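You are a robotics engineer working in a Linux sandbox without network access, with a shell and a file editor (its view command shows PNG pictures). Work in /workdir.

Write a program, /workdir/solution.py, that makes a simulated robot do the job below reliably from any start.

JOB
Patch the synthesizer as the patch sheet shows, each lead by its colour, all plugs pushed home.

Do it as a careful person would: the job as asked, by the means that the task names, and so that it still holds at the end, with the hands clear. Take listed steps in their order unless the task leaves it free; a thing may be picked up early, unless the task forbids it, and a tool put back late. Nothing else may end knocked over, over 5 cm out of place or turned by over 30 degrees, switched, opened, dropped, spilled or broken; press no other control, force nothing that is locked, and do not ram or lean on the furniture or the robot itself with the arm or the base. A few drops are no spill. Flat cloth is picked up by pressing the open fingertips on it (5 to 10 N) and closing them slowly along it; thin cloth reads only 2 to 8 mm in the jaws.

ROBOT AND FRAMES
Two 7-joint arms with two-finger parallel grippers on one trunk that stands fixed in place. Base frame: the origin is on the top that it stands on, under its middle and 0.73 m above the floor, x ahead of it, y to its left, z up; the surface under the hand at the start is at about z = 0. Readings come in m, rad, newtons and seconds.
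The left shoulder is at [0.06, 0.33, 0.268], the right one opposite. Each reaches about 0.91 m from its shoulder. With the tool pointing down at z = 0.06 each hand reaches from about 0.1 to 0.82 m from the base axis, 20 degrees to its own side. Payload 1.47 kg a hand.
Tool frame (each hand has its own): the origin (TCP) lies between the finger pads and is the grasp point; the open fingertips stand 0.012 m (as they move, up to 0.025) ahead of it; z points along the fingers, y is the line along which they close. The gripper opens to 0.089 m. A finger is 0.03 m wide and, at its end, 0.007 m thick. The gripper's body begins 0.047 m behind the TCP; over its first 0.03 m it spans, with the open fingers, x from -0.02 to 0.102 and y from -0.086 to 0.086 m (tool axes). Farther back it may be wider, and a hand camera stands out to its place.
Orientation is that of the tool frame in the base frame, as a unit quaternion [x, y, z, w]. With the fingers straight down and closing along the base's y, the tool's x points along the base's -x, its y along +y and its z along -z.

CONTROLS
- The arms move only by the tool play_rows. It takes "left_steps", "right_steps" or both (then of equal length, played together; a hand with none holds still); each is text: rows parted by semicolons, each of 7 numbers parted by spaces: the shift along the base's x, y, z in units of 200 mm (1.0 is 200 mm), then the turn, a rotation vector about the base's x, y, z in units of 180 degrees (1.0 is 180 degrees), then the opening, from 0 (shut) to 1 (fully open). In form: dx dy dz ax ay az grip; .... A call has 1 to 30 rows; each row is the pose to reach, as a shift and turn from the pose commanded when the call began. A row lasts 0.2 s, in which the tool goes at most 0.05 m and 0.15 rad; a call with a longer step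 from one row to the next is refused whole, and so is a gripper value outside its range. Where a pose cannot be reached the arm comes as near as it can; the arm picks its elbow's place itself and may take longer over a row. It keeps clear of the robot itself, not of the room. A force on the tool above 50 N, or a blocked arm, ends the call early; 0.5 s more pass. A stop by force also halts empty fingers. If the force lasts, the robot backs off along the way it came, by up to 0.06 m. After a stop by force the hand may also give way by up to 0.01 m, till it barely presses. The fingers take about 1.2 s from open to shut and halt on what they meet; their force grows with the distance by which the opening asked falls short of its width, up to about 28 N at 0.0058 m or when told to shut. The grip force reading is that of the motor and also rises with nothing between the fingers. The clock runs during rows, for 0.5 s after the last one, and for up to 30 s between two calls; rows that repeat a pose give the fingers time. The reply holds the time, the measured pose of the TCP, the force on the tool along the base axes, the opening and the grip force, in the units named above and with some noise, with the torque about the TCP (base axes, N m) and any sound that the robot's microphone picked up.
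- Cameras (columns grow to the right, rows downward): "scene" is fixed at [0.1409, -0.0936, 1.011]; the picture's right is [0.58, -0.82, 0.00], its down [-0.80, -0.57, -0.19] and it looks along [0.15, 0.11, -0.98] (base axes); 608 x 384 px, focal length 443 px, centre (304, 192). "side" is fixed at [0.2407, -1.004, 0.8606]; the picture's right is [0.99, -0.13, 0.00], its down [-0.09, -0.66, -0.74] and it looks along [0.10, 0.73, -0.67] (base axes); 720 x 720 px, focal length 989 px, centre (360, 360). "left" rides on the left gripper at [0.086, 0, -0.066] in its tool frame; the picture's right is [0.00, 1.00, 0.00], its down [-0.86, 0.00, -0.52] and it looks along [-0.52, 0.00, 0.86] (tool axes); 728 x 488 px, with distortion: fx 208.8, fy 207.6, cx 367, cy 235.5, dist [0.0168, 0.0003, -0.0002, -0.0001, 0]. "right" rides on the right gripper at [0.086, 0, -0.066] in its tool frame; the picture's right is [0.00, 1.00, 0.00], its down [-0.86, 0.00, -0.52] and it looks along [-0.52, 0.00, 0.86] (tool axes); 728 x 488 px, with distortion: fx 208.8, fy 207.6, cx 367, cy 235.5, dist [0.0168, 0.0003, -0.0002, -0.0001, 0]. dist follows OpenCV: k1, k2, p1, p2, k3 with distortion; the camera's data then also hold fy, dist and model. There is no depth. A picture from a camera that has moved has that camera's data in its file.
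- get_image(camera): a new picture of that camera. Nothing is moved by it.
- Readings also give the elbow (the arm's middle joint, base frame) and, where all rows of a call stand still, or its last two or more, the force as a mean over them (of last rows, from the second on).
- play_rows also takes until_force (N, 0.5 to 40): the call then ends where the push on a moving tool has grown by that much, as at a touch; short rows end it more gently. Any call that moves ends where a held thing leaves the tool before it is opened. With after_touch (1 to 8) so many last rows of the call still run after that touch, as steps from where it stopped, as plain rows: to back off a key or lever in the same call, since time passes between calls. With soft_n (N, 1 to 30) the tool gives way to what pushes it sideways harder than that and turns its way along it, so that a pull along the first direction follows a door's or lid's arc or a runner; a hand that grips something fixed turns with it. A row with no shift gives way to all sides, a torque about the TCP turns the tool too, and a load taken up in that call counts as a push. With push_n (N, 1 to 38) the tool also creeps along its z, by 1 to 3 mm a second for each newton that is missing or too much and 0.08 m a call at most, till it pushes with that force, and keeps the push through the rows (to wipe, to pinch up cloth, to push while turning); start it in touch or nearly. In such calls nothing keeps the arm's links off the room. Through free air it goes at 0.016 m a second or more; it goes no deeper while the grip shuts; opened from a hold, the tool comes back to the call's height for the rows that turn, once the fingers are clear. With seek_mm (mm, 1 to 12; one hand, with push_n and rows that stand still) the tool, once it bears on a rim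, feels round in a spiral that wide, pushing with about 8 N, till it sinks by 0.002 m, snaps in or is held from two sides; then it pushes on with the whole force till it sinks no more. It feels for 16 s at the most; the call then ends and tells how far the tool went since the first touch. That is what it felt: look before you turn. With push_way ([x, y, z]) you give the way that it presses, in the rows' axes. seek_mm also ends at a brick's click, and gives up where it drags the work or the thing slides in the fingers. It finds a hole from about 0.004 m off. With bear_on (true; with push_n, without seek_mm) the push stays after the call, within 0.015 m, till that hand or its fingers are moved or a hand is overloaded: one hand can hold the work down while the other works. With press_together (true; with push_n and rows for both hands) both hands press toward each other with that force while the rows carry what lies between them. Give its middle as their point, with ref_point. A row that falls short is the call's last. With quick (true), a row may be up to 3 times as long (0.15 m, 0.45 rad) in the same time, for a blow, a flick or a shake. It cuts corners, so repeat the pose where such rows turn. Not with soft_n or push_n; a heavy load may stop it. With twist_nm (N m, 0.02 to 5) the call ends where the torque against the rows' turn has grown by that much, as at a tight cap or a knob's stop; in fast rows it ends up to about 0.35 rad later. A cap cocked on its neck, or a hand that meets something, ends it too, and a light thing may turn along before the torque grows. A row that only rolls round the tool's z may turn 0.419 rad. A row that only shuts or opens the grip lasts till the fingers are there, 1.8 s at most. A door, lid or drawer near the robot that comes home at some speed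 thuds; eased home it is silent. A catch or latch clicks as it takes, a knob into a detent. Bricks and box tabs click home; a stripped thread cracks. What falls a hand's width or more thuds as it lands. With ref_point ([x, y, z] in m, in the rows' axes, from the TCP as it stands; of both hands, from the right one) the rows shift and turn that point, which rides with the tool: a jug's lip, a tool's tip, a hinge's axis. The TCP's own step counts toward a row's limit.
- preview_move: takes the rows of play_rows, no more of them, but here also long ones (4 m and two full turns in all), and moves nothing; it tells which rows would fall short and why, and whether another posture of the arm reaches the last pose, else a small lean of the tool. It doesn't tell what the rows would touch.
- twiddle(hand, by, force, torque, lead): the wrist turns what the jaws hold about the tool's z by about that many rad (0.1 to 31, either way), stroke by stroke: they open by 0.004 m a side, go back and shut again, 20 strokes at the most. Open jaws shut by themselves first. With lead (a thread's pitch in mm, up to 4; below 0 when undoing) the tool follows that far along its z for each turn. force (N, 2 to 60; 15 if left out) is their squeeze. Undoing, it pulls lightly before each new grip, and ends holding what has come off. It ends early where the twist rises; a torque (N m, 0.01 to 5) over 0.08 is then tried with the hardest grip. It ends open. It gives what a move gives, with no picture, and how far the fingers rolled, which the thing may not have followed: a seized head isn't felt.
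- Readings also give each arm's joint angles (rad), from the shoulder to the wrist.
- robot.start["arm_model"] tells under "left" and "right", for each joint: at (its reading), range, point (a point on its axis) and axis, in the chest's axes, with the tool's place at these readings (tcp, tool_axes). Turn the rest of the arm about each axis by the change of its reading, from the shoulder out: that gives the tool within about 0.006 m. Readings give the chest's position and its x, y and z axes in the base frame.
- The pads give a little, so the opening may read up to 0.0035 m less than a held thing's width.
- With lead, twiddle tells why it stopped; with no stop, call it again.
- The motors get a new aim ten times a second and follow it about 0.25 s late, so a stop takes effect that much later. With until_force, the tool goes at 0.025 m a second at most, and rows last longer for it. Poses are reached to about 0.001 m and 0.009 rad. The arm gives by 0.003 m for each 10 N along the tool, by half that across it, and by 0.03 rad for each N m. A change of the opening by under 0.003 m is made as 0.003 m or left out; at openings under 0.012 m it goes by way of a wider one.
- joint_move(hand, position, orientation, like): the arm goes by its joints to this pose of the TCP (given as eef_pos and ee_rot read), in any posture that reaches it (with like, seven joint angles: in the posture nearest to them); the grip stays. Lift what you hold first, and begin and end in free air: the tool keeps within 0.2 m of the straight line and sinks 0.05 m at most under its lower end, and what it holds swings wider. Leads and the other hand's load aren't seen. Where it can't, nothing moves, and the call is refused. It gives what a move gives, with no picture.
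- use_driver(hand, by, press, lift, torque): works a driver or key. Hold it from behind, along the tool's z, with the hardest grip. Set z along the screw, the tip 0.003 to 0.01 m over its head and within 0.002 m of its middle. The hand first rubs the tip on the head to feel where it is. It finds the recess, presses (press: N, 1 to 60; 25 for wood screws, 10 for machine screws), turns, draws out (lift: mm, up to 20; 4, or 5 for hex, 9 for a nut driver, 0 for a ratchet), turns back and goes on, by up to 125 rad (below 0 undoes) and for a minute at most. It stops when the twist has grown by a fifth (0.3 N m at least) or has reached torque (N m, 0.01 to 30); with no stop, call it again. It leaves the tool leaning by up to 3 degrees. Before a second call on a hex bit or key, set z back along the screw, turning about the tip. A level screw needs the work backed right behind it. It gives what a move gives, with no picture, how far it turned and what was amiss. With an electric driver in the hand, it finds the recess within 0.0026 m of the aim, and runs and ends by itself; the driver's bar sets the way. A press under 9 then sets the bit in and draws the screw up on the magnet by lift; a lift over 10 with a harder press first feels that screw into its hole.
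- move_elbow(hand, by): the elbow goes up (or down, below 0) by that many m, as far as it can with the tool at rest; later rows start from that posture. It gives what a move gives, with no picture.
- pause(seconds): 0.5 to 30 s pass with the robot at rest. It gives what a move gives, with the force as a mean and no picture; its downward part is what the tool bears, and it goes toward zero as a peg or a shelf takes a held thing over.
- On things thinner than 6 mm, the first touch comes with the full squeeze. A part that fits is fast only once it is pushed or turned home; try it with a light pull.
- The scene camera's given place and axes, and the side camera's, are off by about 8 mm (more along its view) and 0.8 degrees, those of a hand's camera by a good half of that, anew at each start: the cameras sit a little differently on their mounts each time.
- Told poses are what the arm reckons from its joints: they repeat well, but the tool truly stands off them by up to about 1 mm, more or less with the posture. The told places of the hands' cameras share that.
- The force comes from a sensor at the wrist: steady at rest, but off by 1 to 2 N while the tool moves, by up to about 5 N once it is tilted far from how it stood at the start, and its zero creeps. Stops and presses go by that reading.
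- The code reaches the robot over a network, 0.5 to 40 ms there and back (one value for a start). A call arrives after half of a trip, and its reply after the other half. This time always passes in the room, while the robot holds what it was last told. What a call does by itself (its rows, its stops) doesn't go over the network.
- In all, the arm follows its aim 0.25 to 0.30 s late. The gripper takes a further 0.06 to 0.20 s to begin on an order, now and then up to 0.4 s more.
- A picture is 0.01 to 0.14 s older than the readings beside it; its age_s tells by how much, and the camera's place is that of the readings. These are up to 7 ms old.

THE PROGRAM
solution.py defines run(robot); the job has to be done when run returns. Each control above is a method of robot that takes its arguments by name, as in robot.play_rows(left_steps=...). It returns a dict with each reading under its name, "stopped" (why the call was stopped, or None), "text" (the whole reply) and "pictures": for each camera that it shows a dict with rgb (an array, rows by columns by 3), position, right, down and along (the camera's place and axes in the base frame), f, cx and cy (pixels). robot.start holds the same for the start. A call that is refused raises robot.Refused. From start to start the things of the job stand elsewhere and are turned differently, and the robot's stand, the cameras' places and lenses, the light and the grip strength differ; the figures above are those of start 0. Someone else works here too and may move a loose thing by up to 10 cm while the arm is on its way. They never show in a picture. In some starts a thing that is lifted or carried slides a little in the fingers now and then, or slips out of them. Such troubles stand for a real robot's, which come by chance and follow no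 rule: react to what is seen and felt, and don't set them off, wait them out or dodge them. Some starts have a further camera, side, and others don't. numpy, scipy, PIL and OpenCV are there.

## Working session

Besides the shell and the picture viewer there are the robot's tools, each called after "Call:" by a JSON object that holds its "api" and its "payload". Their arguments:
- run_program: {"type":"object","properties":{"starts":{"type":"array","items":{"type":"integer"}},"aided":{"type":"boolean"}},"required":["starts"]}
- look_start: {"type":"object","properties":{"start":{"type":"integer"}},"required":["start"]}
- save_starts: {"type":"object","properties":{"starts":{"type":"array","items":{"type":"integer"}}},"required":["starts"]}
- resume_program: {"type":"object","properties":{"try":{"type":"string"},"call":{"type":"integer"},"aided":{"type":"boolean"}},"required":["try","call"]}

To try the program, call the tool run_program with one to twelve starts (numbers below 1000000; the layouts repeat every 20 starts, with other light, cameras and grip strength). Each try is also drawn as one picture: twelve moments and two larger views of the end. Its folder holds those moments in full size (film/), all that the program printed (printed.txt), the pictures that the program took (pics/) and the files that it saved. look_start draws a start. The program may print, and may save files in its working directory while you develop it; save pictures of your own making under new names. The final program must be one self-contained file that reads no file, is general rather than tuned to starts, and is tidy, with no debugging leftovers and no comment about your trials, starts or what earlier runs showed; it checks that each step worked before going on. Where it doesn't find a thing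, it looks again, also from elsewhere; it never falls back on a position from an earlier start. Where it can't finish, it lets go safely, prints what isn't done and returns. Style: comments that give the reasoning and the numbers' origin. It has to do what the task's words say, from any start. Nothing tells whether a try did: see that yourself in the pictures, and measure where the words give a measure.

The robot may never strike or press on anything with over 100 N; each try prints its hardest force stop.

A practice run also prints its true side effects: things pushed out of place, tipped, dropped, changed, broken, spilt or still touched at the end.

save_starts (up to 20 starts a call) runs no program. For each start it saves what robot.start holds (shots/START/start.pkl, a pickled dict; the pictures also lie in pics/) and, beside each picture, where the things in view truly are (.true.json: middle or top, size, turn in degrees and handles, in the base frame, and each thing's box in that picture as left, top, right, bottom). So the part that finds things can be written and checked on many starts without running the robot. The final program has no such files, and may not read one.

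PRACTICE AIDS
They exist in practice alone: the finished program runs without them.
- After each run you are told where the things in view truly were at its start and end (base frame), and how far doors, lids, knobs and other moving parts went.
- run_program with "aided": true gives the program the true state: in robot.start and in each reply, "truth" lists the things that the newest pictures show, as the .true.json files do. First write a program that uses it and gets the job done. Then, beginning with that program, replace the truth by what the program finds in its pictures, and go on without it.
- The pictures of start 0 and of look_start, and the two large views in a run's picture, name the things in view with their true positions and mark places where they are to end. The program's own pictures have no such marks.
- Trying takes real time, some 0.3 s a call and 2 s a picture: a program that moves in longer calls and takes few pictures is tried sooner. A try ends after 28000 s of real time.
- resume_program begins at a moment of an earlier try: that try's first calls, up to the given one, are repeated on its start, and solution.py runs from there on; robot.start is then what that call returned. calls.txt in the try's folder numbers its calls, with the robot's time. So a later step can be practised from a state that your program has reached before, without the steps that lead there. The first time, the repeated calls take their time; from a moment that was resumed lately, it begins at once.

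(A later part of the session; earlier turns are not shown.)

```bash
cd /workdir; sed -n 1,440p src/d_job.py
```

```text
# -------------------------------------------------------------------------------- planning

# How to take a plug: the tool's pose and opening, the arm's posture, the plug in the tool, how
# far the pads reach down past its axis, and whether they take it by one of its thin ends.
Grip = namedtuple("Grip", "hand tool joints opening plug held depth thin cost")

# Where the tail of a held plug's mate is, and how far from it the held one's may go.
Leash = namedtuple("Leash", "at length")

# Kinds of grip: the lean over the cord, the station along the plug, and the hand's turn.
# Leaning far, the fingers' corner takes the rear of the barrel and the plug can go straight in.
LEANING = [(lean, -0.010, 0) for lean in (40, 45, 50, 55, 60)]
STEEP = list(itertools.product((-25, -12, 0, 12, 25), [-0.004], (0, 180)))
BY_BARREL = LEANING + STEEP
# A plug that is hemmed in is first drawn out by its pin, or else by the sleeve on its cord.
BY_PIN = [(lean, 0.036, flip) for lean, _, flip in STEEP]
BY_SLEEVE = [(lean, -0.036, flip) for lean, _, flip in STEEP]

HOVER = 0.015  # the plug's tip over the panel when a carry ends


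def in_tool(tool, plug):
    """A plug as the closing fingers set it: in the plane midway between them."""
    return Plug(to_frame(tool, plug.centre) * (1, 0, 1), unit(plug.axis @ tool.axes * (1, 0, 1)))


def in_world(tool, held):
    return Plug(to_world(tool, held.centre), tool.axes @ held.axis)


def compose(frame, pose):
    return Pose(to_world(frame, pose.at), frame.axes @ pose.axes)


def backed(tool, by):
    return Pose(tool.at - by * tool.axes[:, 2], tool.axes)


def frame_of(plug):
    """A frame on a plug with x along it and y level."""
    level = np.cross(Z, plug.axis)
    y = unit(level) if np.linalg.norm(level) > 0.05 else Y
    x = unit(plug.axis - y * (plug.axis @ y))
    return Pose(plug.centre, np.column_stack([x, y, np.cross(x, y)]))


def find_grips(hand, plug, kinds):
    """The grips of these kinds that have room and that the arm can take, best first."""
    scene, frame, thin = hand.scene, frame_of(plug), kinds in (BY_PIN, BY_SLEEVE)
    lying = plug.centre[2] - scene.ground(plug.centre[None])[0] < 0.011
    rolls = (0, -4, 4) if lying else (0, -10, 10, -25, 25, -45, 45)
    if abs(plug.axis[2]) > 0.7:
        rolls = range(-180, 180, 20)
    tools, costs, grips = [], [], []
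    for (lean, station, flip), roll, skew in itertools.product(kinds, rolls, (0, -8, 8)):
        # A skewed hand swivels the plug into line as it closes.
        axes = frame.axes @ turn(Z, skew) @ turn(X, roll) @ turn(Y, 180 - lean) @ turn(Z, 180)
        # The plug's axis crosses the pads at this point, 12 mm above their lowest corner.
        x, slope = -0.0105 * np.clip(lean / 35, -1, 1), np.radians(abs(lean))
        cross = np.array([x, 0, 0.025 - (0.012 - (0.0155 - abs(x)) * np.sin(slope)) / np.cos(slope)])
        tools.append(Pose(plug.centre + station * plug.axis - axes @ cross, axes @ turn(Z, flip)))
        costs.append(0.04 * abs(skew) + 0.01 * abs(roll)
                     + 0.02 * abs(lean - (54 if kinds is LEANING else 0)))
    tools = stack(tools)
    for narrowness, opening in enumerate((0.023, 0.014) if thin else (0.030, 0.023, 0.020)):
        tips = carry_points(tools, gripper_points(opening)[:16])
        lift = np.maximum((scene.ground(tips) + 0.001 - tips[..., 2]).max(axis=1), 0)
        depths = 0.012 - lift * frame.axes[2, 2]
        poses = Pose(tools.at + lift[:, None] * Z, tools.axes)
        fit = np.flatnonzero((depths > (0.0015 if thin else 0.0042)) & (lift < 0.012))
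        room = scene.hand_room(Pose(poses.at[fit], poses.axes[fit]), opening, plug)
        fit, room = fit[room > 0.003], room[room > 0.003]
        if not len(fit):
            continue
        joints, awkward = hand.best_postures(Pose(poses.at[fit], poses.axes[fit]), hand.other.parked[None])
        blind = behind_case(scene.synth, plug.centre + 0.008 * Z,
                            poses.at[fit] + poses.axes[fit] @ CAMERA.at)
        totals = (np.array(costs)[fit] + awkward + blind + 3 * shortfall(room, 0.009)
                  + 4 * shortfall(depths[fit], 0.007) + 0.5 * narrowness ** 2)
        for i, posture, total in zip(fit, joints, totals):
            if np.isfinite(total):
                tool = Pose(poses.at[i], poses.axes[i])
                failed = sum(np.linalg.norm(tool.at - other.at) < 0.008 and np.linalg.norm(
                    turn_between(tool.axes, other.axes)) < 0.2 for other in scene.failed_grips)
                grips.append(Grip(hand, tool, posture, opening, plug, in_tool(tool, plug),
                                  depths[i], thin, total + 3 * failed))
    return sorted(grips, key=lambda grip: grip.cost)


def plan_approach(hand, tool, joints):
    """The postures that go over the cords and straight down to 3 cm above a pose, or None."""
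    near = raised(tool, 0.03)
    first = blend(tool, near)
    ascent, cost = hand.route(first + blend(near, raised(near, hand.headroom(near))), joints)
    way = hand.way_to(ascent[-1], 30) if np.isfinite(cost) else None
    return None if way is None else np.concatenate([way, ascent[len(first) - 1:-1][::-1]])


def upright(held, place, yaw):
    """The tool pose that stands a held plug upright with its tip at a place."""
    tilt = np.degrees(np.arctan2(held.axis[0], held.axis[2]))
    axes = turn(Z, yaw) @ DOWN @ turn(Y, -tilt)
    return Pose(place - axes @ (held.centre + TIP * held.axis), axes)


def pushing_pose(place, yaw):
    """The tool pose with the fingertips on the shoulder of a plug that is home at a place."""
    return Pose(place + (COLLAR - SHOULDER + 0.025) * Z, turn(Z, yaw) @ DOWN)


def low_way(scene, start, goal, held, but=None):
    """Poses that take a held plug from one tool pose to another, and the cost of their detour.

    The way is kept as low as there is room for, if need be by a bow toward the robot, as a high
    way would hoist the lead's other plug.
    """
    lifts, ways = np.arange(0, 0.24, 0.015), []
    straight = blend(start, goal, held.centre)
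    heights = np.array([to_world(pose, held.centre)[2] for pose in straight])
    stems = np.concatenate([scene.plug_obstacles(but), scene.cord_stems()])
    for bow in (0, 0.03, 0.06):
        poses = [Pose(pose.at - bow * np.sin(np.pi * (i + 1) / len(straight)) * X, pose.axes)
                 for i, pose in enumerate(straight)]
        tools = stack([raised(pose, lift) for pose in poses for lift in lifts])
        plug = carry_points(tools, plug_points(held))
        apart = np.linalg.norm(plug[:, ::3, None] - stems, axis=-1).min(axis=(1, 2), initial=np.inf)
        bent = gripper_distances(tools, 0.015, scene.cord_stems()).min(axis=1, initial=np.inf)
        room = np.min([scene.hand_room(tools, 0.015, but), scene.room(plug).min(axis=1) - 0.005,
                       apart - 0.01, bent + 0.005], axis=0).reshape(len(poses), -1)
        # Near its end the way needs no more room than the end itself has.
        needed = np.minimum(0.018, room[-1, 0] - 0.002 + 0.004 * np.arange(len(poses))[::-1])
        tight = room < needed[:, None]
        least = np.where(tight.any(axis=1), len(lifts) - tight[:, ::-1].argmax(axis=1), 0) * 0.015
        wanted = heights + np.maximum(least, np.append(least[1:], 0))
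        # Go up once and down once.
        wanted = np.minimum(np.maximum.accumulate(wanted), np.maximum.accumulate(wanted[::-1])[::-1])
        marks = [start, raised(start, max(wanted[0] - heights[0], 0.025)),
                 *(raised(pose, max(lift, 0.025 - 0.008 * i))
                   if i < 4 else raised(pose, lift)
                   for i, (pose, lift) in enumerate(zip(poses, wanted - heights))), goal]
        ways.append((through(marks), 20 * (wanted.max() - heights[-1]) + 8 * bow))
    return min(ways, key=lambda way: way[1])


def high_way(scene, start, goal, held, leash):
    """The like, but straight up, over the loops as far as the lead's length allows, and down."""
    tail, marks = held.centre + TAIL * held.axis, []
    outline = np.concatenate([gripper_points(0.015), plug_points(held)])
    for pose in (start, *blend(start, goal, tail)):
        away, lowest = to_world(pose, tail) - leash.at, to_world(pose, outline)[:, 2].min()
        spare = np.sqrt(max(leash.length ** 2 - away[0] ** 2 - away[1] ** 2, 0)) - away[2]
        marks.append(raised(pose, np.clip(spare, OVER_CORDS - lowest, scene.ceiling - lowest)))
    return through([start, *marks, goal]), 0


def plan_carry(hand, start, joints, held, jack, leash=None, but=None):
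    """The best way from a tool pose to the hover over a jack: its cost, its poses and the hand's
    yaw at its end. It is the high way if a leash is given, and else the low one."""
    scene, place, yaws = hand.scene, hand.scene.jack(jack), np.arange(-180, 180, 10)
    tools = stack([upright(held, place + (COLLAR - TIP) * Z, yaw) for yaw in yaws])
    room = scene.hand_room(tools, 0.027, but)
    bent = shortfall(gripper_distances(tools, 0.027, scene.cord_stems()), 0.02).sum(axis=1)
    over_panel = scene.ground(carry_points(tools, CAMERA.at[None]))[:, 0] > BOARD_Z
    postures, costs = hand.best_postures(tools, hand.other.parked[None])
    costs += (3 * shortfall(room, 0.01) + 0.1 * bent + 0.5 * over_panel
              + 0.3 * np.nan_to_num(np.abs(postures[:, 6] - joints[6])))
    costs[room < 0.003] = np.inf
    plans = [(np.inf, None, None)]
    for i in np.argsort(costs)[:14]:
        if costs[i] < plans[-1][0] and len(plans) < 3:
            goal = upright(held, place + HOVER * Z, yaws[i])
            poses, cost = (high_way(scene, start, goal, held, leash) if leash else
                           low_way(scene, start, goal, held, but))
            cost += costs[i] + hand.route(poses, joints)[1]
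            if cost < plans[-1][0]:
                plans.append((cost, poses, yaws[i]))
    return plans[-1]


def along_plug(held):
    """In the holder's frame, its pose with the fingers along the barrel, 13 mm short of the collar."""
    axes = np.column_stack([np.cross(Y, held.axis), Y, held.axis])
    return Pose(held.centre + (0.0055 - 0.025) * held.axis, axes)


def vice_poses(held):
    """In the holder's frame, the other hand's poses on the pin, 8 mm clear of the collar.

    It closes at right angles to the holder, so its pads set the plug in just that plane in which
    it can slide between the holder's.
    """
    return [Pose(held.centre + 0.042 * held.axis - 0.014 * z,
                 np.column_stack([held.axis, np.cross(z, held.axis), z])) for z in (Y, -Y)]


def plan_meetings(holder, leash):
    """The holder's pose, the other hand's posture 8 cm short of a vice pose, and which that is.

    The plug and the other hand form a V over the cords. The best meeting comes first.
    """
    scene, held, along = holder.scene, holder.held, along_plug(holder.held)
    tools, vices, choices, costs = [], [], [], []
    for choice, vice in enumerate(vice_poses(held)):
        down, across = unit(held.axis + vice.axes[:, 2]), unit(held.axis - vice.axes[:, 2])
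        own = np.column_stack([across, np.cross(down, across), down])
        points = np.concatenate([holder.outline, to_world(vice, gripper_points(0.04))]) - held.centre
        for bearing, tilt, lean in itertools.product(range(50, 131, 20), (-15, 0, 15), range(-40, 41, 20)):
            axes = turn(Z, holder.side * bearing) @ turn(Y, tilt) @ turn(X, lean) @ DOWN @ own.T
            if axes[2, 2] > -0.25:
                continue
            for x, y in itertools.product((0.29, 0.36), (-0.08, 0, 0.08)):
                place = np.array([x, scene.synth.at[1] + y, 0])
                tail = place + TAIL * axes @ held.axis - leash.at
                spare = np.sqrt(max(leash.length ** 2 - tail[0] ** 2 - tail[1] ** 2, 0)) - tail[2]
                drop = -(points @ axes[2]).min()
                place[2] = np.clip(spare, OVER_CORDS + drop, scene.ceiling + drop)
                tools.append(Pose(place - axes @ held.centre, axes))
                vices.append(backed(compose(tools[-1], vice), 0.08))
                choices.append(choice)
                costs.append(4 * np.linalg.norm(place - leash.at) + 40 * (scene.ceiling + drop - place[2]))
    before, awkward = holder.best_postures(stack(tools))
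    costs = costs + awkward + 0.3 * np.nan_to_num(np.abs(before - holder.joints).max(axis=1))
    fit = np.argsort(costs)[:min(200, np.isfinite(costs).sum())]
    if not len(fit):
        return []
    after, later = holder.best_postures(stack([compose(tools[i], along) for i in fit]))
    helping, also = holder.other.best_postures(stack([vices[i] for i in fit]), before[fit])
    totals = costs[fit] + later + also + np.nan_to_num(np.abs(after - before[fit]).max(axis=1)) ** 2 / 4
    return [(tools[fit[k]], helping[k], choices[fit[k]])
            for k in np.argsort(totals)[:30] if np.isfinite(totals[k])]


# --------------------------------------------------------------------------------- the job

class Job:
    def __init__(self, robot):
        self.robot, self.reading, self.scene = robot, robot.start, Scene()
        self.left, self.right = self.hands = Hand(self, "left"), Hand(self, "right")
        self.left.other, self.right.other = self.right, self.left
        self.patch = {}
        self.leash = LEASH   # shortened whenever the lead in hand tugs
        self.proud = []        # the jacks whose plugs were seen not to be home
        self.doubtful = False  # whether a plug that was put in may have come out again
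        self.last_seen = {}  # colour: where to look first for its loose plugs

    def call(self, control, **arguments):
        try:
            self.reading = getattr(self.robot, control)(**arguments)
        except self.robot.Refused as refusal:
            raise Trouble(f"the robot refused a move: {refusal}") from None
        self.doubtful |= heard(self.reading, "pop")

    def hand_for(self, point):
        return self.left if point[1] > 0 else self.right

    def free_jacks(self):
        return [jack for jack in JACKS if jack not in self.scene.seated]

    def pose_hand(self, hand, at, axes):
        joints, cost = hand.best_postures(stack([Pose(np.asarray(at), axes)]))
        if not np.isfinite(cost[0]):
            raise Trouble(f"the {hand.name} hand cannot get there")
        hand.travel(joints[0])

    # ---- finding things

    def find_synth(self):
        """Find the panel, from where the hands are or else from other places."""
        views = [hand.look() for hand in self.hands]
        for hand in self.hands:
            hand.grip(0.03)
        spots = iter(itertools.product((0.36, 0.28, 0.46), (0.12, -0.12, 0.25, -0.25)))
        while True:
            score, synth = max((find_panel(view, list(JACKS)) for view in views), key=lambda e: e[0])
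            if score > 0.66:
                break
            spot = next(spots, None)
            if spot is None:
                raise Trouble("the synthesizer is nowhere to be seen")
            hand = self.hand_for(spot)
            self.pose_hand(hand, (*spot, 0.27), turn(Z, 20 * hand.side) @ DOWN)
            views = [hand.look()]
        self.scene.synth = synth
        self.scene.wall = synth.at[1] + BOARD[1][1] + BOARD_TO_WALL
        for hand in self.hands:
            hand.choose_parking()

    def calibrate(self):
        """Fit both cameras' mounts, from views of the panel with the hand turned and tilted."""
        sightings = []
        middle = to_world(self.scene.synth, (-0.035, 0, PANEL_Z))
        for hand in self.hands:
            hand.other.park()
            for yaw, pitch, roll in ((0, 0, 0), (60, -10, 0), (20, -30, 0), (-20, 10, -20)):
                axes = turn(Z, hand.side * yaw) @ turn(Y, pitch) @ turn(X, hand.side * roll) @ DOWN
                eye = middle - 0.23 * axes @ CAMERA.axes @ unit(np.array([0, -0.35, 1]))
                try:
                    self.pose_hand(hand, eye - axes @ CAMERA.at, axes)
                except Trouble:
                    continue
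                view = hand.look()
                self.follow_synth(view, 0.012)
                sightings.append((view, find_rings(view, self.scene.synth, JACKS, 0.014)))
        self.scene.synth, miss = fit_panel(sightings, self.scene.synth,
                                           [hand.camera for hand in self.hands])
        for hand in self.hands:
            views = [view for view, rings in sightings if view.camera is hand.camera and len(rings) > 7]
            if len(views) < 2 or miss > 0.5:
                raise Trouble("the cameras could not be calibrated")
            balance_white(views[0], self.scene.synth)

    def follow_synth(self, view, reach=0.006):
        """Check the synthesizer's place in a view, and follow it if it has been moved.

        Gives True if it is found, False if it is missed, and None if the view cannot tell.
        """
        scene, synth, free = self.scene, self.scene.synth, self.free_jacks()
        slants = {jack: angle_between(view.at - scene.jack(jack), Z) for jack in free}
        jacks = [jack for jack in free if view.shows(scene.jack(jack)) and slants[jack] < 60]
        rings = find_rings(view, synth, jacks, reach)
        if len(rings) > max(len(jacks) / 3, 1):
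            # From a low angle, a small error in height would pass for a shift.
            rings = {jack: pixel for jack, pixel in rings.items() if slants[jack] < 50}
        elif len(jacks) < 3:
            return None
        else:
            # The jacks repeat every 5 cm, so only a view of nearly all tells a new place.
            synth = find_panel(view, free)[1]
            seen, rings = len(rings), find_rings(view, synth, free, 0.008)
            if len(rings) < max(len(free) - 2, seen + 2, 3):
                return None if seen else False
        if len(rings) > 2:
            synth, spots = fit_panel([(view, rings)], synth)[0], [JACKS[jack] for jack in rings]
            # The arm's told pose is itself off by a millimetre.
            if np.linalg.norm(to_world(synth, spots) - to_world(scene.synth, spots), axis=1).mean() > 0.002:
                scene.synth = synth
        return True

    def refind_synth(self):
        """Look down on the panel from several places, until its jacks are made out."""
        for bearing, height in ((180, 80), (-120, 65), (120, 65), (180, 55), (-60, 70), (60, 70)):
            way = turn(Z, bearing) @ turn(Y, -height) @ X
            hand = self.left if 0 < bearing < 180 else self.right
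            hand.other.park()
            view = hand.look_at(self.scene.synth.at + PANEL_Z * Z, 0.36,
                                lambda ways: angle_between(ways, way) / 10)
            if self.follow_synth(view):
                return
        raise Trouble("the synthesizer's jacks cannot be made out")

    def find_patch(self):
        """Read the sheet, from in front of it and, if that fails, from other places."""
        for x, y, z, pitch in ((0.13, 0, 0.38, -28), (0.08, 0.1, 0.38, -33), (0.08, -0.1, 0.38, -33),
                               (0.15, 0, 0.42, -20), (0.02, 0, 0.36, -38)):
            at = to_world(self.scene.synth, (x, y, z))
            hand = self.left if y > 0 else self.right
            try:
                hand.other.park()
                self.pose_hand(hand, at, self.scene.synth.axes @ turn(Y, pitch) @ DOWN)
                self.scene.sheet, self.patch = read_sheet(hand.look(), self.scene.synth)
                return
            except Trouble as trouble:
                print(f"Reading the sheet: {trouble}.")
        raise Trouble("the patch sheet could not be read")

    def may_be_loose(self, points):
        """Where a loose plug can be: not in the case, the sheet or a jack."""
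        scene = self.scene
        # The sheet's coloured marks would pass for plugs, were places close before it allowed.
        free = (scene.room(points) > 0.003) & (points[:, 2] < 0.15)
        free &= (scene.room(points + 0.02 * X) > 0) | (points[:, 0] < scene.synth.at[0] + 0.1) | (points[:, 2] < 0.025)
        for jack in scene.seated:
            free &= segment_distance(points, scene.jack(jack), scene.jack(jack) + 0.04 * Z) > 0.013
        return free

    def look_round(self, hand, target, count=2):
        """Views of a place from well apart, from the open side of it."""
        outward = unit((target - self.scene.synth.at) * (1, 1, 0) + 4 * 0.1 * Z)
        views = []
        for _ in range(count):
            def dislike(ways):
                return angle_between(ways, outward) / 40 + sum(
                    4 * shortfall(angle_between(ways, view.at - target), 40) for view in views)
            views.append(hand.look_at(target, 0.27, dislike))
        return views

    def survey(self):
        """Note where each lead's plugs lie."""
        for hand in self.hands:
            views = self.look_round(hand, to_world(self.scene.synth, (-0.09, hand.side * 0.26, 0.016)))
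            for colour in self.patch:
                plugs = find_plugs(views, colour, self.scene.synth, self.may_be_loose)
                if len(plugs) > len(self.scene.loose.get(colour, ())):
                    self.scene.loose[colour] = plugs[:2]
                    self.last_seen[colour] = plugs[0].centre
            hand.park()

    def find_loose(self, colour):
        """Look for a lead's loose plugs where they last were, then all round the synthesizer."""
        scene = self.scene
        spots = [to_world(scene.synth, spot) for spot in
                 ((-0.05, 0.25, 0.016), (-0.05, -0.25, 0.016), (-0.16, 0, 0.016), (0, 0, 0.075),
                  (0.14, 0.15, 0.016), (0.14, -0.15, 0.016))]
        if colour in self.last_seen:
            first = self.last_seen[colour]
            spots = [first] + sorted(spots, key=lambda spot: np.linalg.norm(spot - first))
        for spot in spots:
            hand = self.hand_for(spot)
            try:
                hand.other.park()
                views = self.look_round(hand, spot, 3)
            except Trouble as trouble:
                print(f"Looking for the {colour} lead: {trouble}.")
                continue
            for other in self.patch:
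                missing = 2 - list(scene.seated.values()).count(other)
                near = [plug for plug in scene.loose.get(other, ())
                        if np.linalg.norm(plug.centre - spot) < 0.2]
                if missing and (near or other == colour):
                    plugs = find_plugs(views, other, scene.synth, self.may_be_loose)[:missing]
                    scene.loose[other] = [self.settled(plug) for plug in plugs]
                    if plugs:
                        self.last_seen[other] = plugs[0].centre
            if scene.loose.get(colour):
                return scene.loose[colour]
        raise Trouble(f"no loose {colour} plug is to be seen")

    def settled(self, plug):
        """A plug that is seen lying flat, within the error of seeing, is taken to do so."""
        height = self.scene.ground(plug.centre[None])[0] + BARREL_RADIUS
        if abs(plug.centre[2] - height) < 0.002 and abs(plug.axis[2]) < 0.07:
            return Plug(np.append(plug.centre[:2], height), unit(plug.axis * (1, 1, 0)))
        return plug

    # ---- handling a plug

    def grips_on(self, plugs, kinds):
        """Both hands' grips on these plugs, best first; a hand rather keeps to its own side."""
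        grips = [grip._replace(cost=grip.cost + 1.5 * (hand is not self.hand_for(plug.centre)))
                 for hand in self.hands for plug in plugs for grip in find_grips(hand, plug, kinds)]
```

```bash
cd /workdir; sed -n 440,860p src/d_job.py
```

```text
                 for hand in self.hands for plug in plugs for grip in find_grips(hand, plug, kinds)]
        return sorted(grips, key=lambda grip: grip.cost)

    def choose_grip(self, plugs):
        """The best grip on one of these plugs, and the way to it."""
        for kinds in (BY_BARREL, BY_PIN, BY_SLEEVE):
            for grip in self.grips_on(plugs, kinds)[:16]:
                path = plan_approach(*grip[:3])
                if path is not None:
                    return grip, path
        raise Trouble("a plug lies where no grip has room")

    def choose_direct(self, plugs, jacks):
        """The best grip, way to it and jack for taking a plug straight to a jack, or None."""
        scene, kinds, options = self.scene, {}, []
        for grip in self.grips_on(plugs, LEANING):
            # Of the many like grips, try a few that differ in the wrist's turn or in their lean.
            found = kinds.setdefault((grip.hand, id(grip.plug)), set())
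            kind = (grip.joints[6] > 0, round(grip.held.axis[0], 1))
            path = None if kind in found or len(found) == 3 else plan_approach(*grip[:3])
            if path is None:
                continue
            found.add(kind)
            outlying = np.linalg.norm(grip.plug.centre - scene.synth.at)
            for jack in jacks:
                # The lead's other plug should be left in the open, not dragged to the case.
                drag = max(np.linalg.norm(other.centre - scene.jack(jack)) * (other is not grip.plug)
                           for other in plugs)
                options.append((grip.cost + 30 * max(drag - 0.3, 0) + 60 * outlying, grip, path, jack))
        least, best = np.inf, None
        for cost, grip, path, jack in sorted(options, key=lambda option: option[0]):
            if cost + 2 < least:  # hardly any carry costs less than 2
                cost += plan_carry(*grip[:3], grip.held, jack, but=grip.plug)[0]
                if cost < least:
                    least, best = cost, (grip, path, jack)
        return best

    def take(self, grip, path, colour):
        """Come down over a plug, make sure of it from close by, and close on it."""
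        hand, scene = grip.hand, self.scene
        if abs(hand.width - grip.opening) > 0.002:
            hand.grip(grip.opening)
        hand.follow(path)
        plug, tool = grip.plug, grip.tool
        seen, matches = fit_plug([hand.look()], colour, scene.synth, plug)
        if matches[0, 0] > 0.35 and (not is_plug(matches, 1) or angle_between(seen.axis, plug.axis) > 15
                                     or np.linalg.norm(seen.centre - plug.centre) > 0.007):
            raise Trouble(f"the {colour} plug is not where it was")
        scene.failed_grips.append(grip.tool)
        hand.slide(raised(tool, 0.014))
        # Feel for the ground, which the fingertips are to clear by a millimetre.
        if hand.slide(raised(tool, -0.0035), step=0.002, touch=3):
            hand.slide(raised(hand.pose, 0.0008))
        if hand.pose.at[2] - tool.at[2] > max(grip.depth - 0.002, 0.0015):
            raise Trouble("something lies under the fingers")
        hand.close_on(plug, grip.thin)
        scene.failed_grips.pop()
        scene.loose[colour] = [other for other in scene.loose[colour] if other is not grip.plug]

    def draw_out(self, hand, colour):
        """Lay the held plug down near by, where it has room all round."""
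        scene, start, leash = self.scene, hand.pose, self.leash_of(colour)
        plug = in_world(start, hand.held)
        if scene.ground(plug.centre[None])[0] > BOARD_Z:
            self.let_go(hand, colour)
            return
        shifts = np.array([length * turn(Z, bearing) @ X for length in (0.05, 0.08, 0.11)
                           for bearing in range(0, 360, 15)])
        points = (plug_points(plug) + shifts[:, None]) * (1, 1, 0)
        apart = np.linalg.norm(points[:, :, None] - scene.plug_obstacles() * (1, 1, 0), axis=-1)
        room = box_distance(to_frame(scene.synth, points), CASE).min(axis=1)
        stretch = np.linalg.norm(plug.centre + shifts - leash.at, axis=1) - (leash.length - 0.03)
        costs = (3 * shortfall(room, 0.06) + 3 * shortfall(apart.min(axis=(1, 2), initial=1), 0.04)
                 + 5 * np.linalg.norm(shifts, axis=1) + 30 * np.maximum(stretch, 0)
                 + (np.ptp(scene.ground(points), axis=1) > 0))
        for shift in shifts[np.argsort(costs)]:
            marks = [start, raised(start, 0.022), Pose(start.at + shift + 0.022 * Z, start.axes)]
            poses = through(marks)
            if (scene.hand_room(stack(poses), hand.opening).min() > 0.002
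                    and np.isfinite(hand.route(poses, hand.joints)[1])):
                self.last_seen[colour] = plug.centre + shift
                self.carry(hand, poses)
                break
        hand.slide(raised(hand.pose, -0.035), step=0.003, touch=3)
        hand.grip(0.02)
        hand.rise()

    def leash_of(self, colour):
        """The leash on a held plug, from its mate in a jack or lying loose."""
        scene = self.scene
        ends = [scene.jack(jack) + (COLLAR - TAIL) * Z for jack, own in scene.seated.items() if own == colour]
        ends += [plug.centre for plug in scene.loose[colour]]
        return Leash(ends[0] if ends else self.last_seen[colour], self.leash)

    def carry(self, hand, poses, back=3):
        """Take the held plug through the poses, and tell whether it got there without a tug."""
        if hand.creep(poses, back=back):
            return True
        print("A cord has tugged at the hand.")
        self.leash -= 0.035
        if self.leash < LEASH - 0.15:
            raise Trouble("the cord is caught")
        return False

    def carry_to_any(self, hand, colour, goals):
        """Take the held plug the high way to the first goal that can be reached; gives its index."""
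        for i, goal in enumerate(goals):
            poses = high_way(self.scene, hand.pose, goal, hand.held, self.leash_of(colour))[0]
            if np.isfinite(hand.route(poses, hand.joints)[1]):
                return i if self.carry(hand, poses) else None
        raise Trouble(f"the {hand.name} arm finds no way for the plug")

    def regrip(self, hand, colour):
        """While the other hand holds the pin like a vice, swing the fingers in line with the plug."""
        vice = hand.other
        vice.grip(0.04)
        for skip in range(0, 24, 4):
            meetings = plan_meetings(hand, self.leash_of(colour))[skip:]
            i = self.carry_to_any(hand, colour, [meeting[0] for meeting in meetings])
            path = None if i is None else vice.way_to(meetings[i][1], 60)
            if path is not None:
                break
        else:
            raise Trouble("the hands find no place to meet")
        choice = meetings[i][2]
        vice.follow(path)
        self.probe()
        on_pin = compose(hand.pose, vice_poses(hand.held)[choice])
        vice.glide(backed(on_pin, 0.03))
        if vice.slide(on_pin, step=0.005, touch=6):
            raise Trouble("something is in the other hand's way")
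        vice.close_on(in_world(hand.pose, hand.held), thin=True)
        plug = in_world(vice.pose, vice.held)
        along, pivot = compose(hand.pose, along_plug(in_tool(hand.pose, plug))), hand.held.centre
        hand.grip(0.026)
        hand.glide(along, pivot)
        hand.slide(along)
        hand.close_on(plug)
        vice.grip(0.03)
        vice.glide(backed(vice.pose, 0.07))
        vice.park()

    def bring(self, hand, colour, jack, low):
        """Carry the held plug to the hover over a jack; gives the hand's yaw there."""
        scene = self.scene
        for _ in range(6):
            leash, synth = None if low else self.leash_of(colour), scene.synth
            _, poses, yaw = plan_carry(hand, hand.pose, hand.joints, hand.held, jack, leash)
            if poses is None and not low:
                break
            # A loop that has caught on the low way comes off if all of that way is retraced.
            if poses is not None and self.carry(hand, poses, len(poses) if low else 3):
                if self.follow_synth(hand.look()) is False:
                    raise Trouble("the synthesizer is not where it was")
                if np.linalg.norm(scene.jack(jack) - to_world(synth, JACKS[jack])) < 0.008:
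                    return yaw
            low = False
        raise Trouble("the arm cannot carry the plug to its jack")

    def find_hole(self, hand, jack, yaw):
        """Feel for a jack with the plug's tip, and tell whether it went in.

        The plug may have tilted between the pads, which the hand's camera cannot see. So the tip
        is tried at places along that line, in small spirals, as a wide one would twist it more.
        """
        place, line = self.scene.jack(jack), turn(Z, yaw) @ X
        for offset in (0, 0.004, -0.004, 0.008, -0.008):
            hand.slide(upright(hand.held, place + offset * line + 0.004 * Z, yaw),
                       step=0.004, touch=4)
            hand.press(9, 5, seek_mm=2.5)
            self.probe()
            hand.check(touch=True)
            off = in_world(hand.pose, hand.held).centre - TIP * Z - place
            if off[2] < -0.005:  # beside a jack's ring, the tip sinks by 3 mm
                if abs(off @ line) > 0.002:
                    # With its tip held, the plug turns upright as the hand goes back over it.
                    hand.hop(raised(hand.pose, 0.001), hand.joints)
                    hand.slide(Pose(hand.pose.at - (off @ line) * line, hand.pose.axes),
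                               step=0.002, touch=7)
                return True
            hand.hop(raised(hand.pose, 0.005 - off[2]), hand.joints)
        return False

    def insert(self, hand, colour, jack, low):
        """Put the held plug into a jack. If the tip misses it, the plug is set anew in the grip."""
        yaw = self.bring(hand, colour, jack, low)
        if not self.find_hole(hand, jack, yaw):
            print(f"The {colour} plug did not find its jack.")
            self.regrip(hand, colour)
            yaw = self.bring(hand, colour, jack, low=False)
            if not self.find_hole(hand, jack, yaw):
                raise Trouble(f"the {colour} plug does not find its jack")
        snapped = hand.press(22, 5, seek_mm=2.5)
        self.probe(True)
        hand.check(touch=True)
        off = in_world(hand.pose, hand.held).centre - self.scene.jack(jack)
        if not snapped and (off[2] > TIP - 0.012 or np.linalg.norm(off[:2]) > 0.005):
            hand.hop(raised(hand.pose, 0.005), hand.joints)
            raise Trouble(f"the {colour} plug does not go in")
        self.scene.seated[jack] = colour
        hand.grip(0.026)
        if not snapped:
            self.push_home(hand, jack, yaw)
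        self.leave(hand, colour)

    def probe(self, look=False):
        pass

    def push_home(self, hand, jack, yaw):
        """Push a standing plug by its shoulder, with the fingers half closed on either side."""
        home = pushing_pose(self.scene.jack(jack), yaw)
        for force in (30, 38):
            hand.glide(raised(home, 0.022), 0.025 * Z)
            hand.slide(raised(home, 0.022))
            hand.grip(0.0105)
            snapped = hand.press(force, 20, soft_n=3)
            proud = hand.pose.at[2] - home.at[2]
            hand.grip(0.026)
            if snapped or abs(proud) < 0.003:
                return
        self.doubtful = True

    def leave(self, hand, colour):
        """Take the fingers off a seated plug and up, without pulling at a cord.

        A cord that runs round a finger catches on the pad's upper edge, so the hand first steps
        away from the side on which the cord passes.
        """
        hand.hop(raised(hand.pose, 0.008), hand.joints)
        hand.grip(0.036)
        view, start = hand.look(), hand.pose
        fingers = [(0.0155, side * (0.023 + 0.2 * max(-0.01 - z, 0)), z)
                   for side in (-1, 1) for z in np.arange(-0.06, 0.012, 0.001)]
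        in_front = view.lookup(view.mask(colour), to_world(start, fingers)).max() > 0.5
        away = unit(start.axes[:, 0] * (1, 1, 0)) * (-1 if in_front else 1)
        hand.slide(Pose(start.at + 0.035 * away + 0.012 * Z, start.axes), touch=3)
        hand.rise()

    def lay_down(self, hand, colour):
        """Put the held plug on the board beside the case, as near level as the grip allows."""
        scene, held = self.scene, hand.held
        tilt = np.degrees(np.arctan2(held.axis[0], held.axis[2]))
        lean = np.clip(np.copysign(90, tilt) - tilt, -50, 50)
        other_end = self.leash_of(colour).at
        tools, costs = [], []
        for x, y, yaw in itertools.product((-0.1, -0.04), (-0.28, -0.23, 0.23, 0.28), range(0, 360, 30)):
            spot, axes = to_world(scene.synth, (x, y, BOARD_Z)), turn(Z, yaw) @ DOWN @ turn(Y, lean)
            low = ((hand.outline - held.centre) @ axes[2]).min()
            tools.append(Pose(spot + (0.02 - low) * Z - axes @ held.centre, axes))
            away = spot - other_end
            costs.append(40 * max(np.linalg.norm(away) - 0.28, 0) + angle_between(axes @ held.axis, away) / 60)
        costs += hand.best_postures(stack(tools))[1]
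        costs += 10 * shortfall(scene.hand_room(stack(tools), 0.03), 0.025)
        goals = [tools[i] for i in np.argsort(costs)[:min(12, np.isfinite(costs).sum())]]
        while self.carry_to_any(hand, colour, goals) is None:
            goals = goals[1:]

    def let_go(self, hand, colour):
        """After trouble: set down what is in the fingers, and take the hand up."""
        if hand.held is not None and hand.width > 0.003:
            hand.span = hand.width
            try:
                self.leash = LEASH - 0.05
                self.lay_down(hand, colour)
            except Trouble as trouble:
                print(f"Laying the {colour} plug down: {trouble}.")
            hand.span = 0
            hand.slide(raised(hand.pose, -hand.pose.at[2]), touch=3)
        if hand.held is not None:
            self.last_seen[colour] = in_world(hand.pose, hand.held).centre * (1, 1, 0) + 0.016 * Z
        if hand.asked < 0.02:
            hand.grip(0.028)
        hand.rise()

    def plug_in(self, colour):
        """Put one of a lead's loose plugs into one of its empty jacks."""
        jacks = [jack for jack in self.patch[colour] if jack not in self.scene.seated]
        self.leash = LEASH
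        self.refind_synth()
        plugs = self.find_loose(colour)
        for plug, jack in itertools.product(plugs, jacks):
            miss = segment_distance(self.scene.jack(jack), *plug_points(plug, COLLAR, TIP)[[0, -1]])
            if miss < 0.004 and angle_between(plug.axis, -Z) < 10:
                # It stands in its jack already; the inspection will tell whether it is home.
                self.scene.seated[jack], self.doubtful = colour, True
                self.scene.loose[colour] = [other for other in plugs if other is not plug]
                return
        for hand in self.hands:
            hand.park()
        direct = self.choose_direct(plugs, jacks) if len(jacks) == 2 else None
        grip, path = direct[:2] if direct else self.choose_grip(plugs)
        self.take(grip, path, colour)
        if direct:
            self.insert(grip.hand, colour, direct[2], low=True)
        elif grip.thin:
            self.draw_out(grip.hand, colour)
        else:
            self.regrip(grip.hand, colour)
            jack = min(jacks, key=lambda jack: np.linalg.norm(self.scene.jack(jack) - grip.plug.centre))
            self.insert(grip.hand, colour, jack, low=False)

    def inspect(self):
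        """Look at the plugs that were put in. Those that are gone are struck off; those that
        stand proud are given as a list of their jacks."""
        scene, views = self.scene, []
        self.refind_synth()
        middle = to_world(scene.synth, (-0.035, 0, HOME_Z))
        for hand in self.hands:
            hand.other.park()
            for bearing in (160, 110):
                way = turn(Z, hand.side * bearing) @ turn(Y, -40) @ X
                views.append(hand.look_at(middle + 0.04 * hand.side * Y, 0.3,
                                          lambda ways: angle_between(ways, way) / 20))
        self.doubtful, self.proud = False, []
        for jack, colour in list(scene.seated.items()):
            home = Plug(scene.jack(jack) + COLLAR * Z, -Z)
            plug, matches = fit_plug(views, colour, scene.synth, home)
            off = plug.centre - home.centre
            plain = matches[matches[:, 0] > 0.35, 1]
            if len(plain) and (np.median(plain) < 0.5 or np.linalg.norm(off[:2]) > 0.004
                               or angle_between(plug.axis, -Z) > 12):
                print(f"The {colour} plug is no longer in its jack.")
                del scene.seated[jack]
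                self.last_seen[colour] = home.centre
            elif off[2] > 0.006:  # before it snaps home, a plug stands 10 mm higher
                self.proud.append(jack)

    def finish_push(self, jack):
        """Come down over a plug that stands proud, and push it home."""
        scene, colour = self.scene, self.scene.seated[jack]
        yaws = np.arange(-180, 180, 15)
        tools = stack([pushing_pose(scene.jack(jack), yaw) for yaw in yaws])
        hand = self.hand_for(scene.jack(jack))
        hand.other.park()
        hand.park()
        joints, costs = hand.best_postures(tools)
        costs += 5 * shortfall(scene.hand_room(tools, 0.036), 0.01)
        for i in np.argsort(costs)[:min(6, np.isfinite(costs).sum())]:
            path = plan_approach(hand, Pose(tools.at[i], tools.axes[i]), joints[i])
            if path is not None:
                hand.grip(0.036)
                hand.follow(path)
                self.push_home(hand, jack, yaws[i])
                self.leave(hand, colour)
                return
        raise Trouble("the hand has no room over its jack")

    def missing(self, colour):
        return [jack for jack in self.patch[colour] if jack not in self.scene.seated]

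    def attempt(self, step, *arguments, colour=None):
        """Do a step. After trouble, leave the hands empty and raised, and tell what it was."""
        try:
            step(*arguments)
            return None
        except Trouble as trouble:
            print(f"Trouble: {trouble}.")
            for hand in sorted(self.hands, key=lambda hand: hand.held is not None):
                try:
                    self.let_go(hand, colour)
                except Trouble as further:
                    print(f"Letting go: {further}.")
            return str(trouble)

    def persist(self, step):
        """Try a step up to three times, and tell whether it worked."""
        return any(self.attempt(step) is None for _ in range(3))

    def remoteness(self, colour):
        """How long a low way a lead's first plug needs; the back row counts as 0.1 m farther."""
        plug = self.last_seen.get(colour, self.scene.synth.at)
        return min(np.linalg.norm(self.scene.jack(jack) - plug) + 0.1 * (jack[0] == "OUT")
                   for jack in self.patch[colour])

    def patch_lead(self, colour):
        """Work at a lead until both plugs are in, or until the same trouble has come thrice."""
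        troubles = []
        while self.missing(colour) and len(troubles) < 10:
            trouble = self.attempt(self.plug_in, colour, colour=colour)
            troubles.append(trouble)
            if self.doubtful:
                self.persist(self.inspect)
            if trouble and troubles.count(trouble) == 3:
                return

    def patch_all(self):
        # The leads with the longest way go first, while no cords cross it.
        colours = sorted(self.patch, key=self.remoteness, reverse=True)
        for _ in range(4):
            for colour in colours:
                self.patch_lead(colour)
            for jack in self.proud:
                self.attempt(self.finish_push, jack)
            self.doubtful = not self.persist(self.inspect)
            if not self.left_undone():
                return

    def left_undone(self):
        if not self.patch:
            return ["no lead is patched"]
        name = "{} jack {}".format
        return ([f"no {colour} plug is in the {name(row, column + 1)}"
                 for colour in self.patch for row, column in self.missing(colour)]
                + [f"the plug in the {name(row, column + 1)} is not home" for row, column in self.proud]
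                + ["the plugs could not be checked"] * self.doubtful)

    def do(self):
        if all(self.persist(step) for step in (self.find_synth, self.calibrate, self.find_patch)):
            self.attempt(self.survey)  # each plug is looked for again before it is taken
            self.patch_all()
        for hand in self.hands:
            self.attempt(hand.park)


def run(robot):
    job = Job(robot)
    job.do()
    undone = job.left_undone()
    print("Not done: " + "; ".join(undone) + "." if undone else "All four leads are patched.")
```

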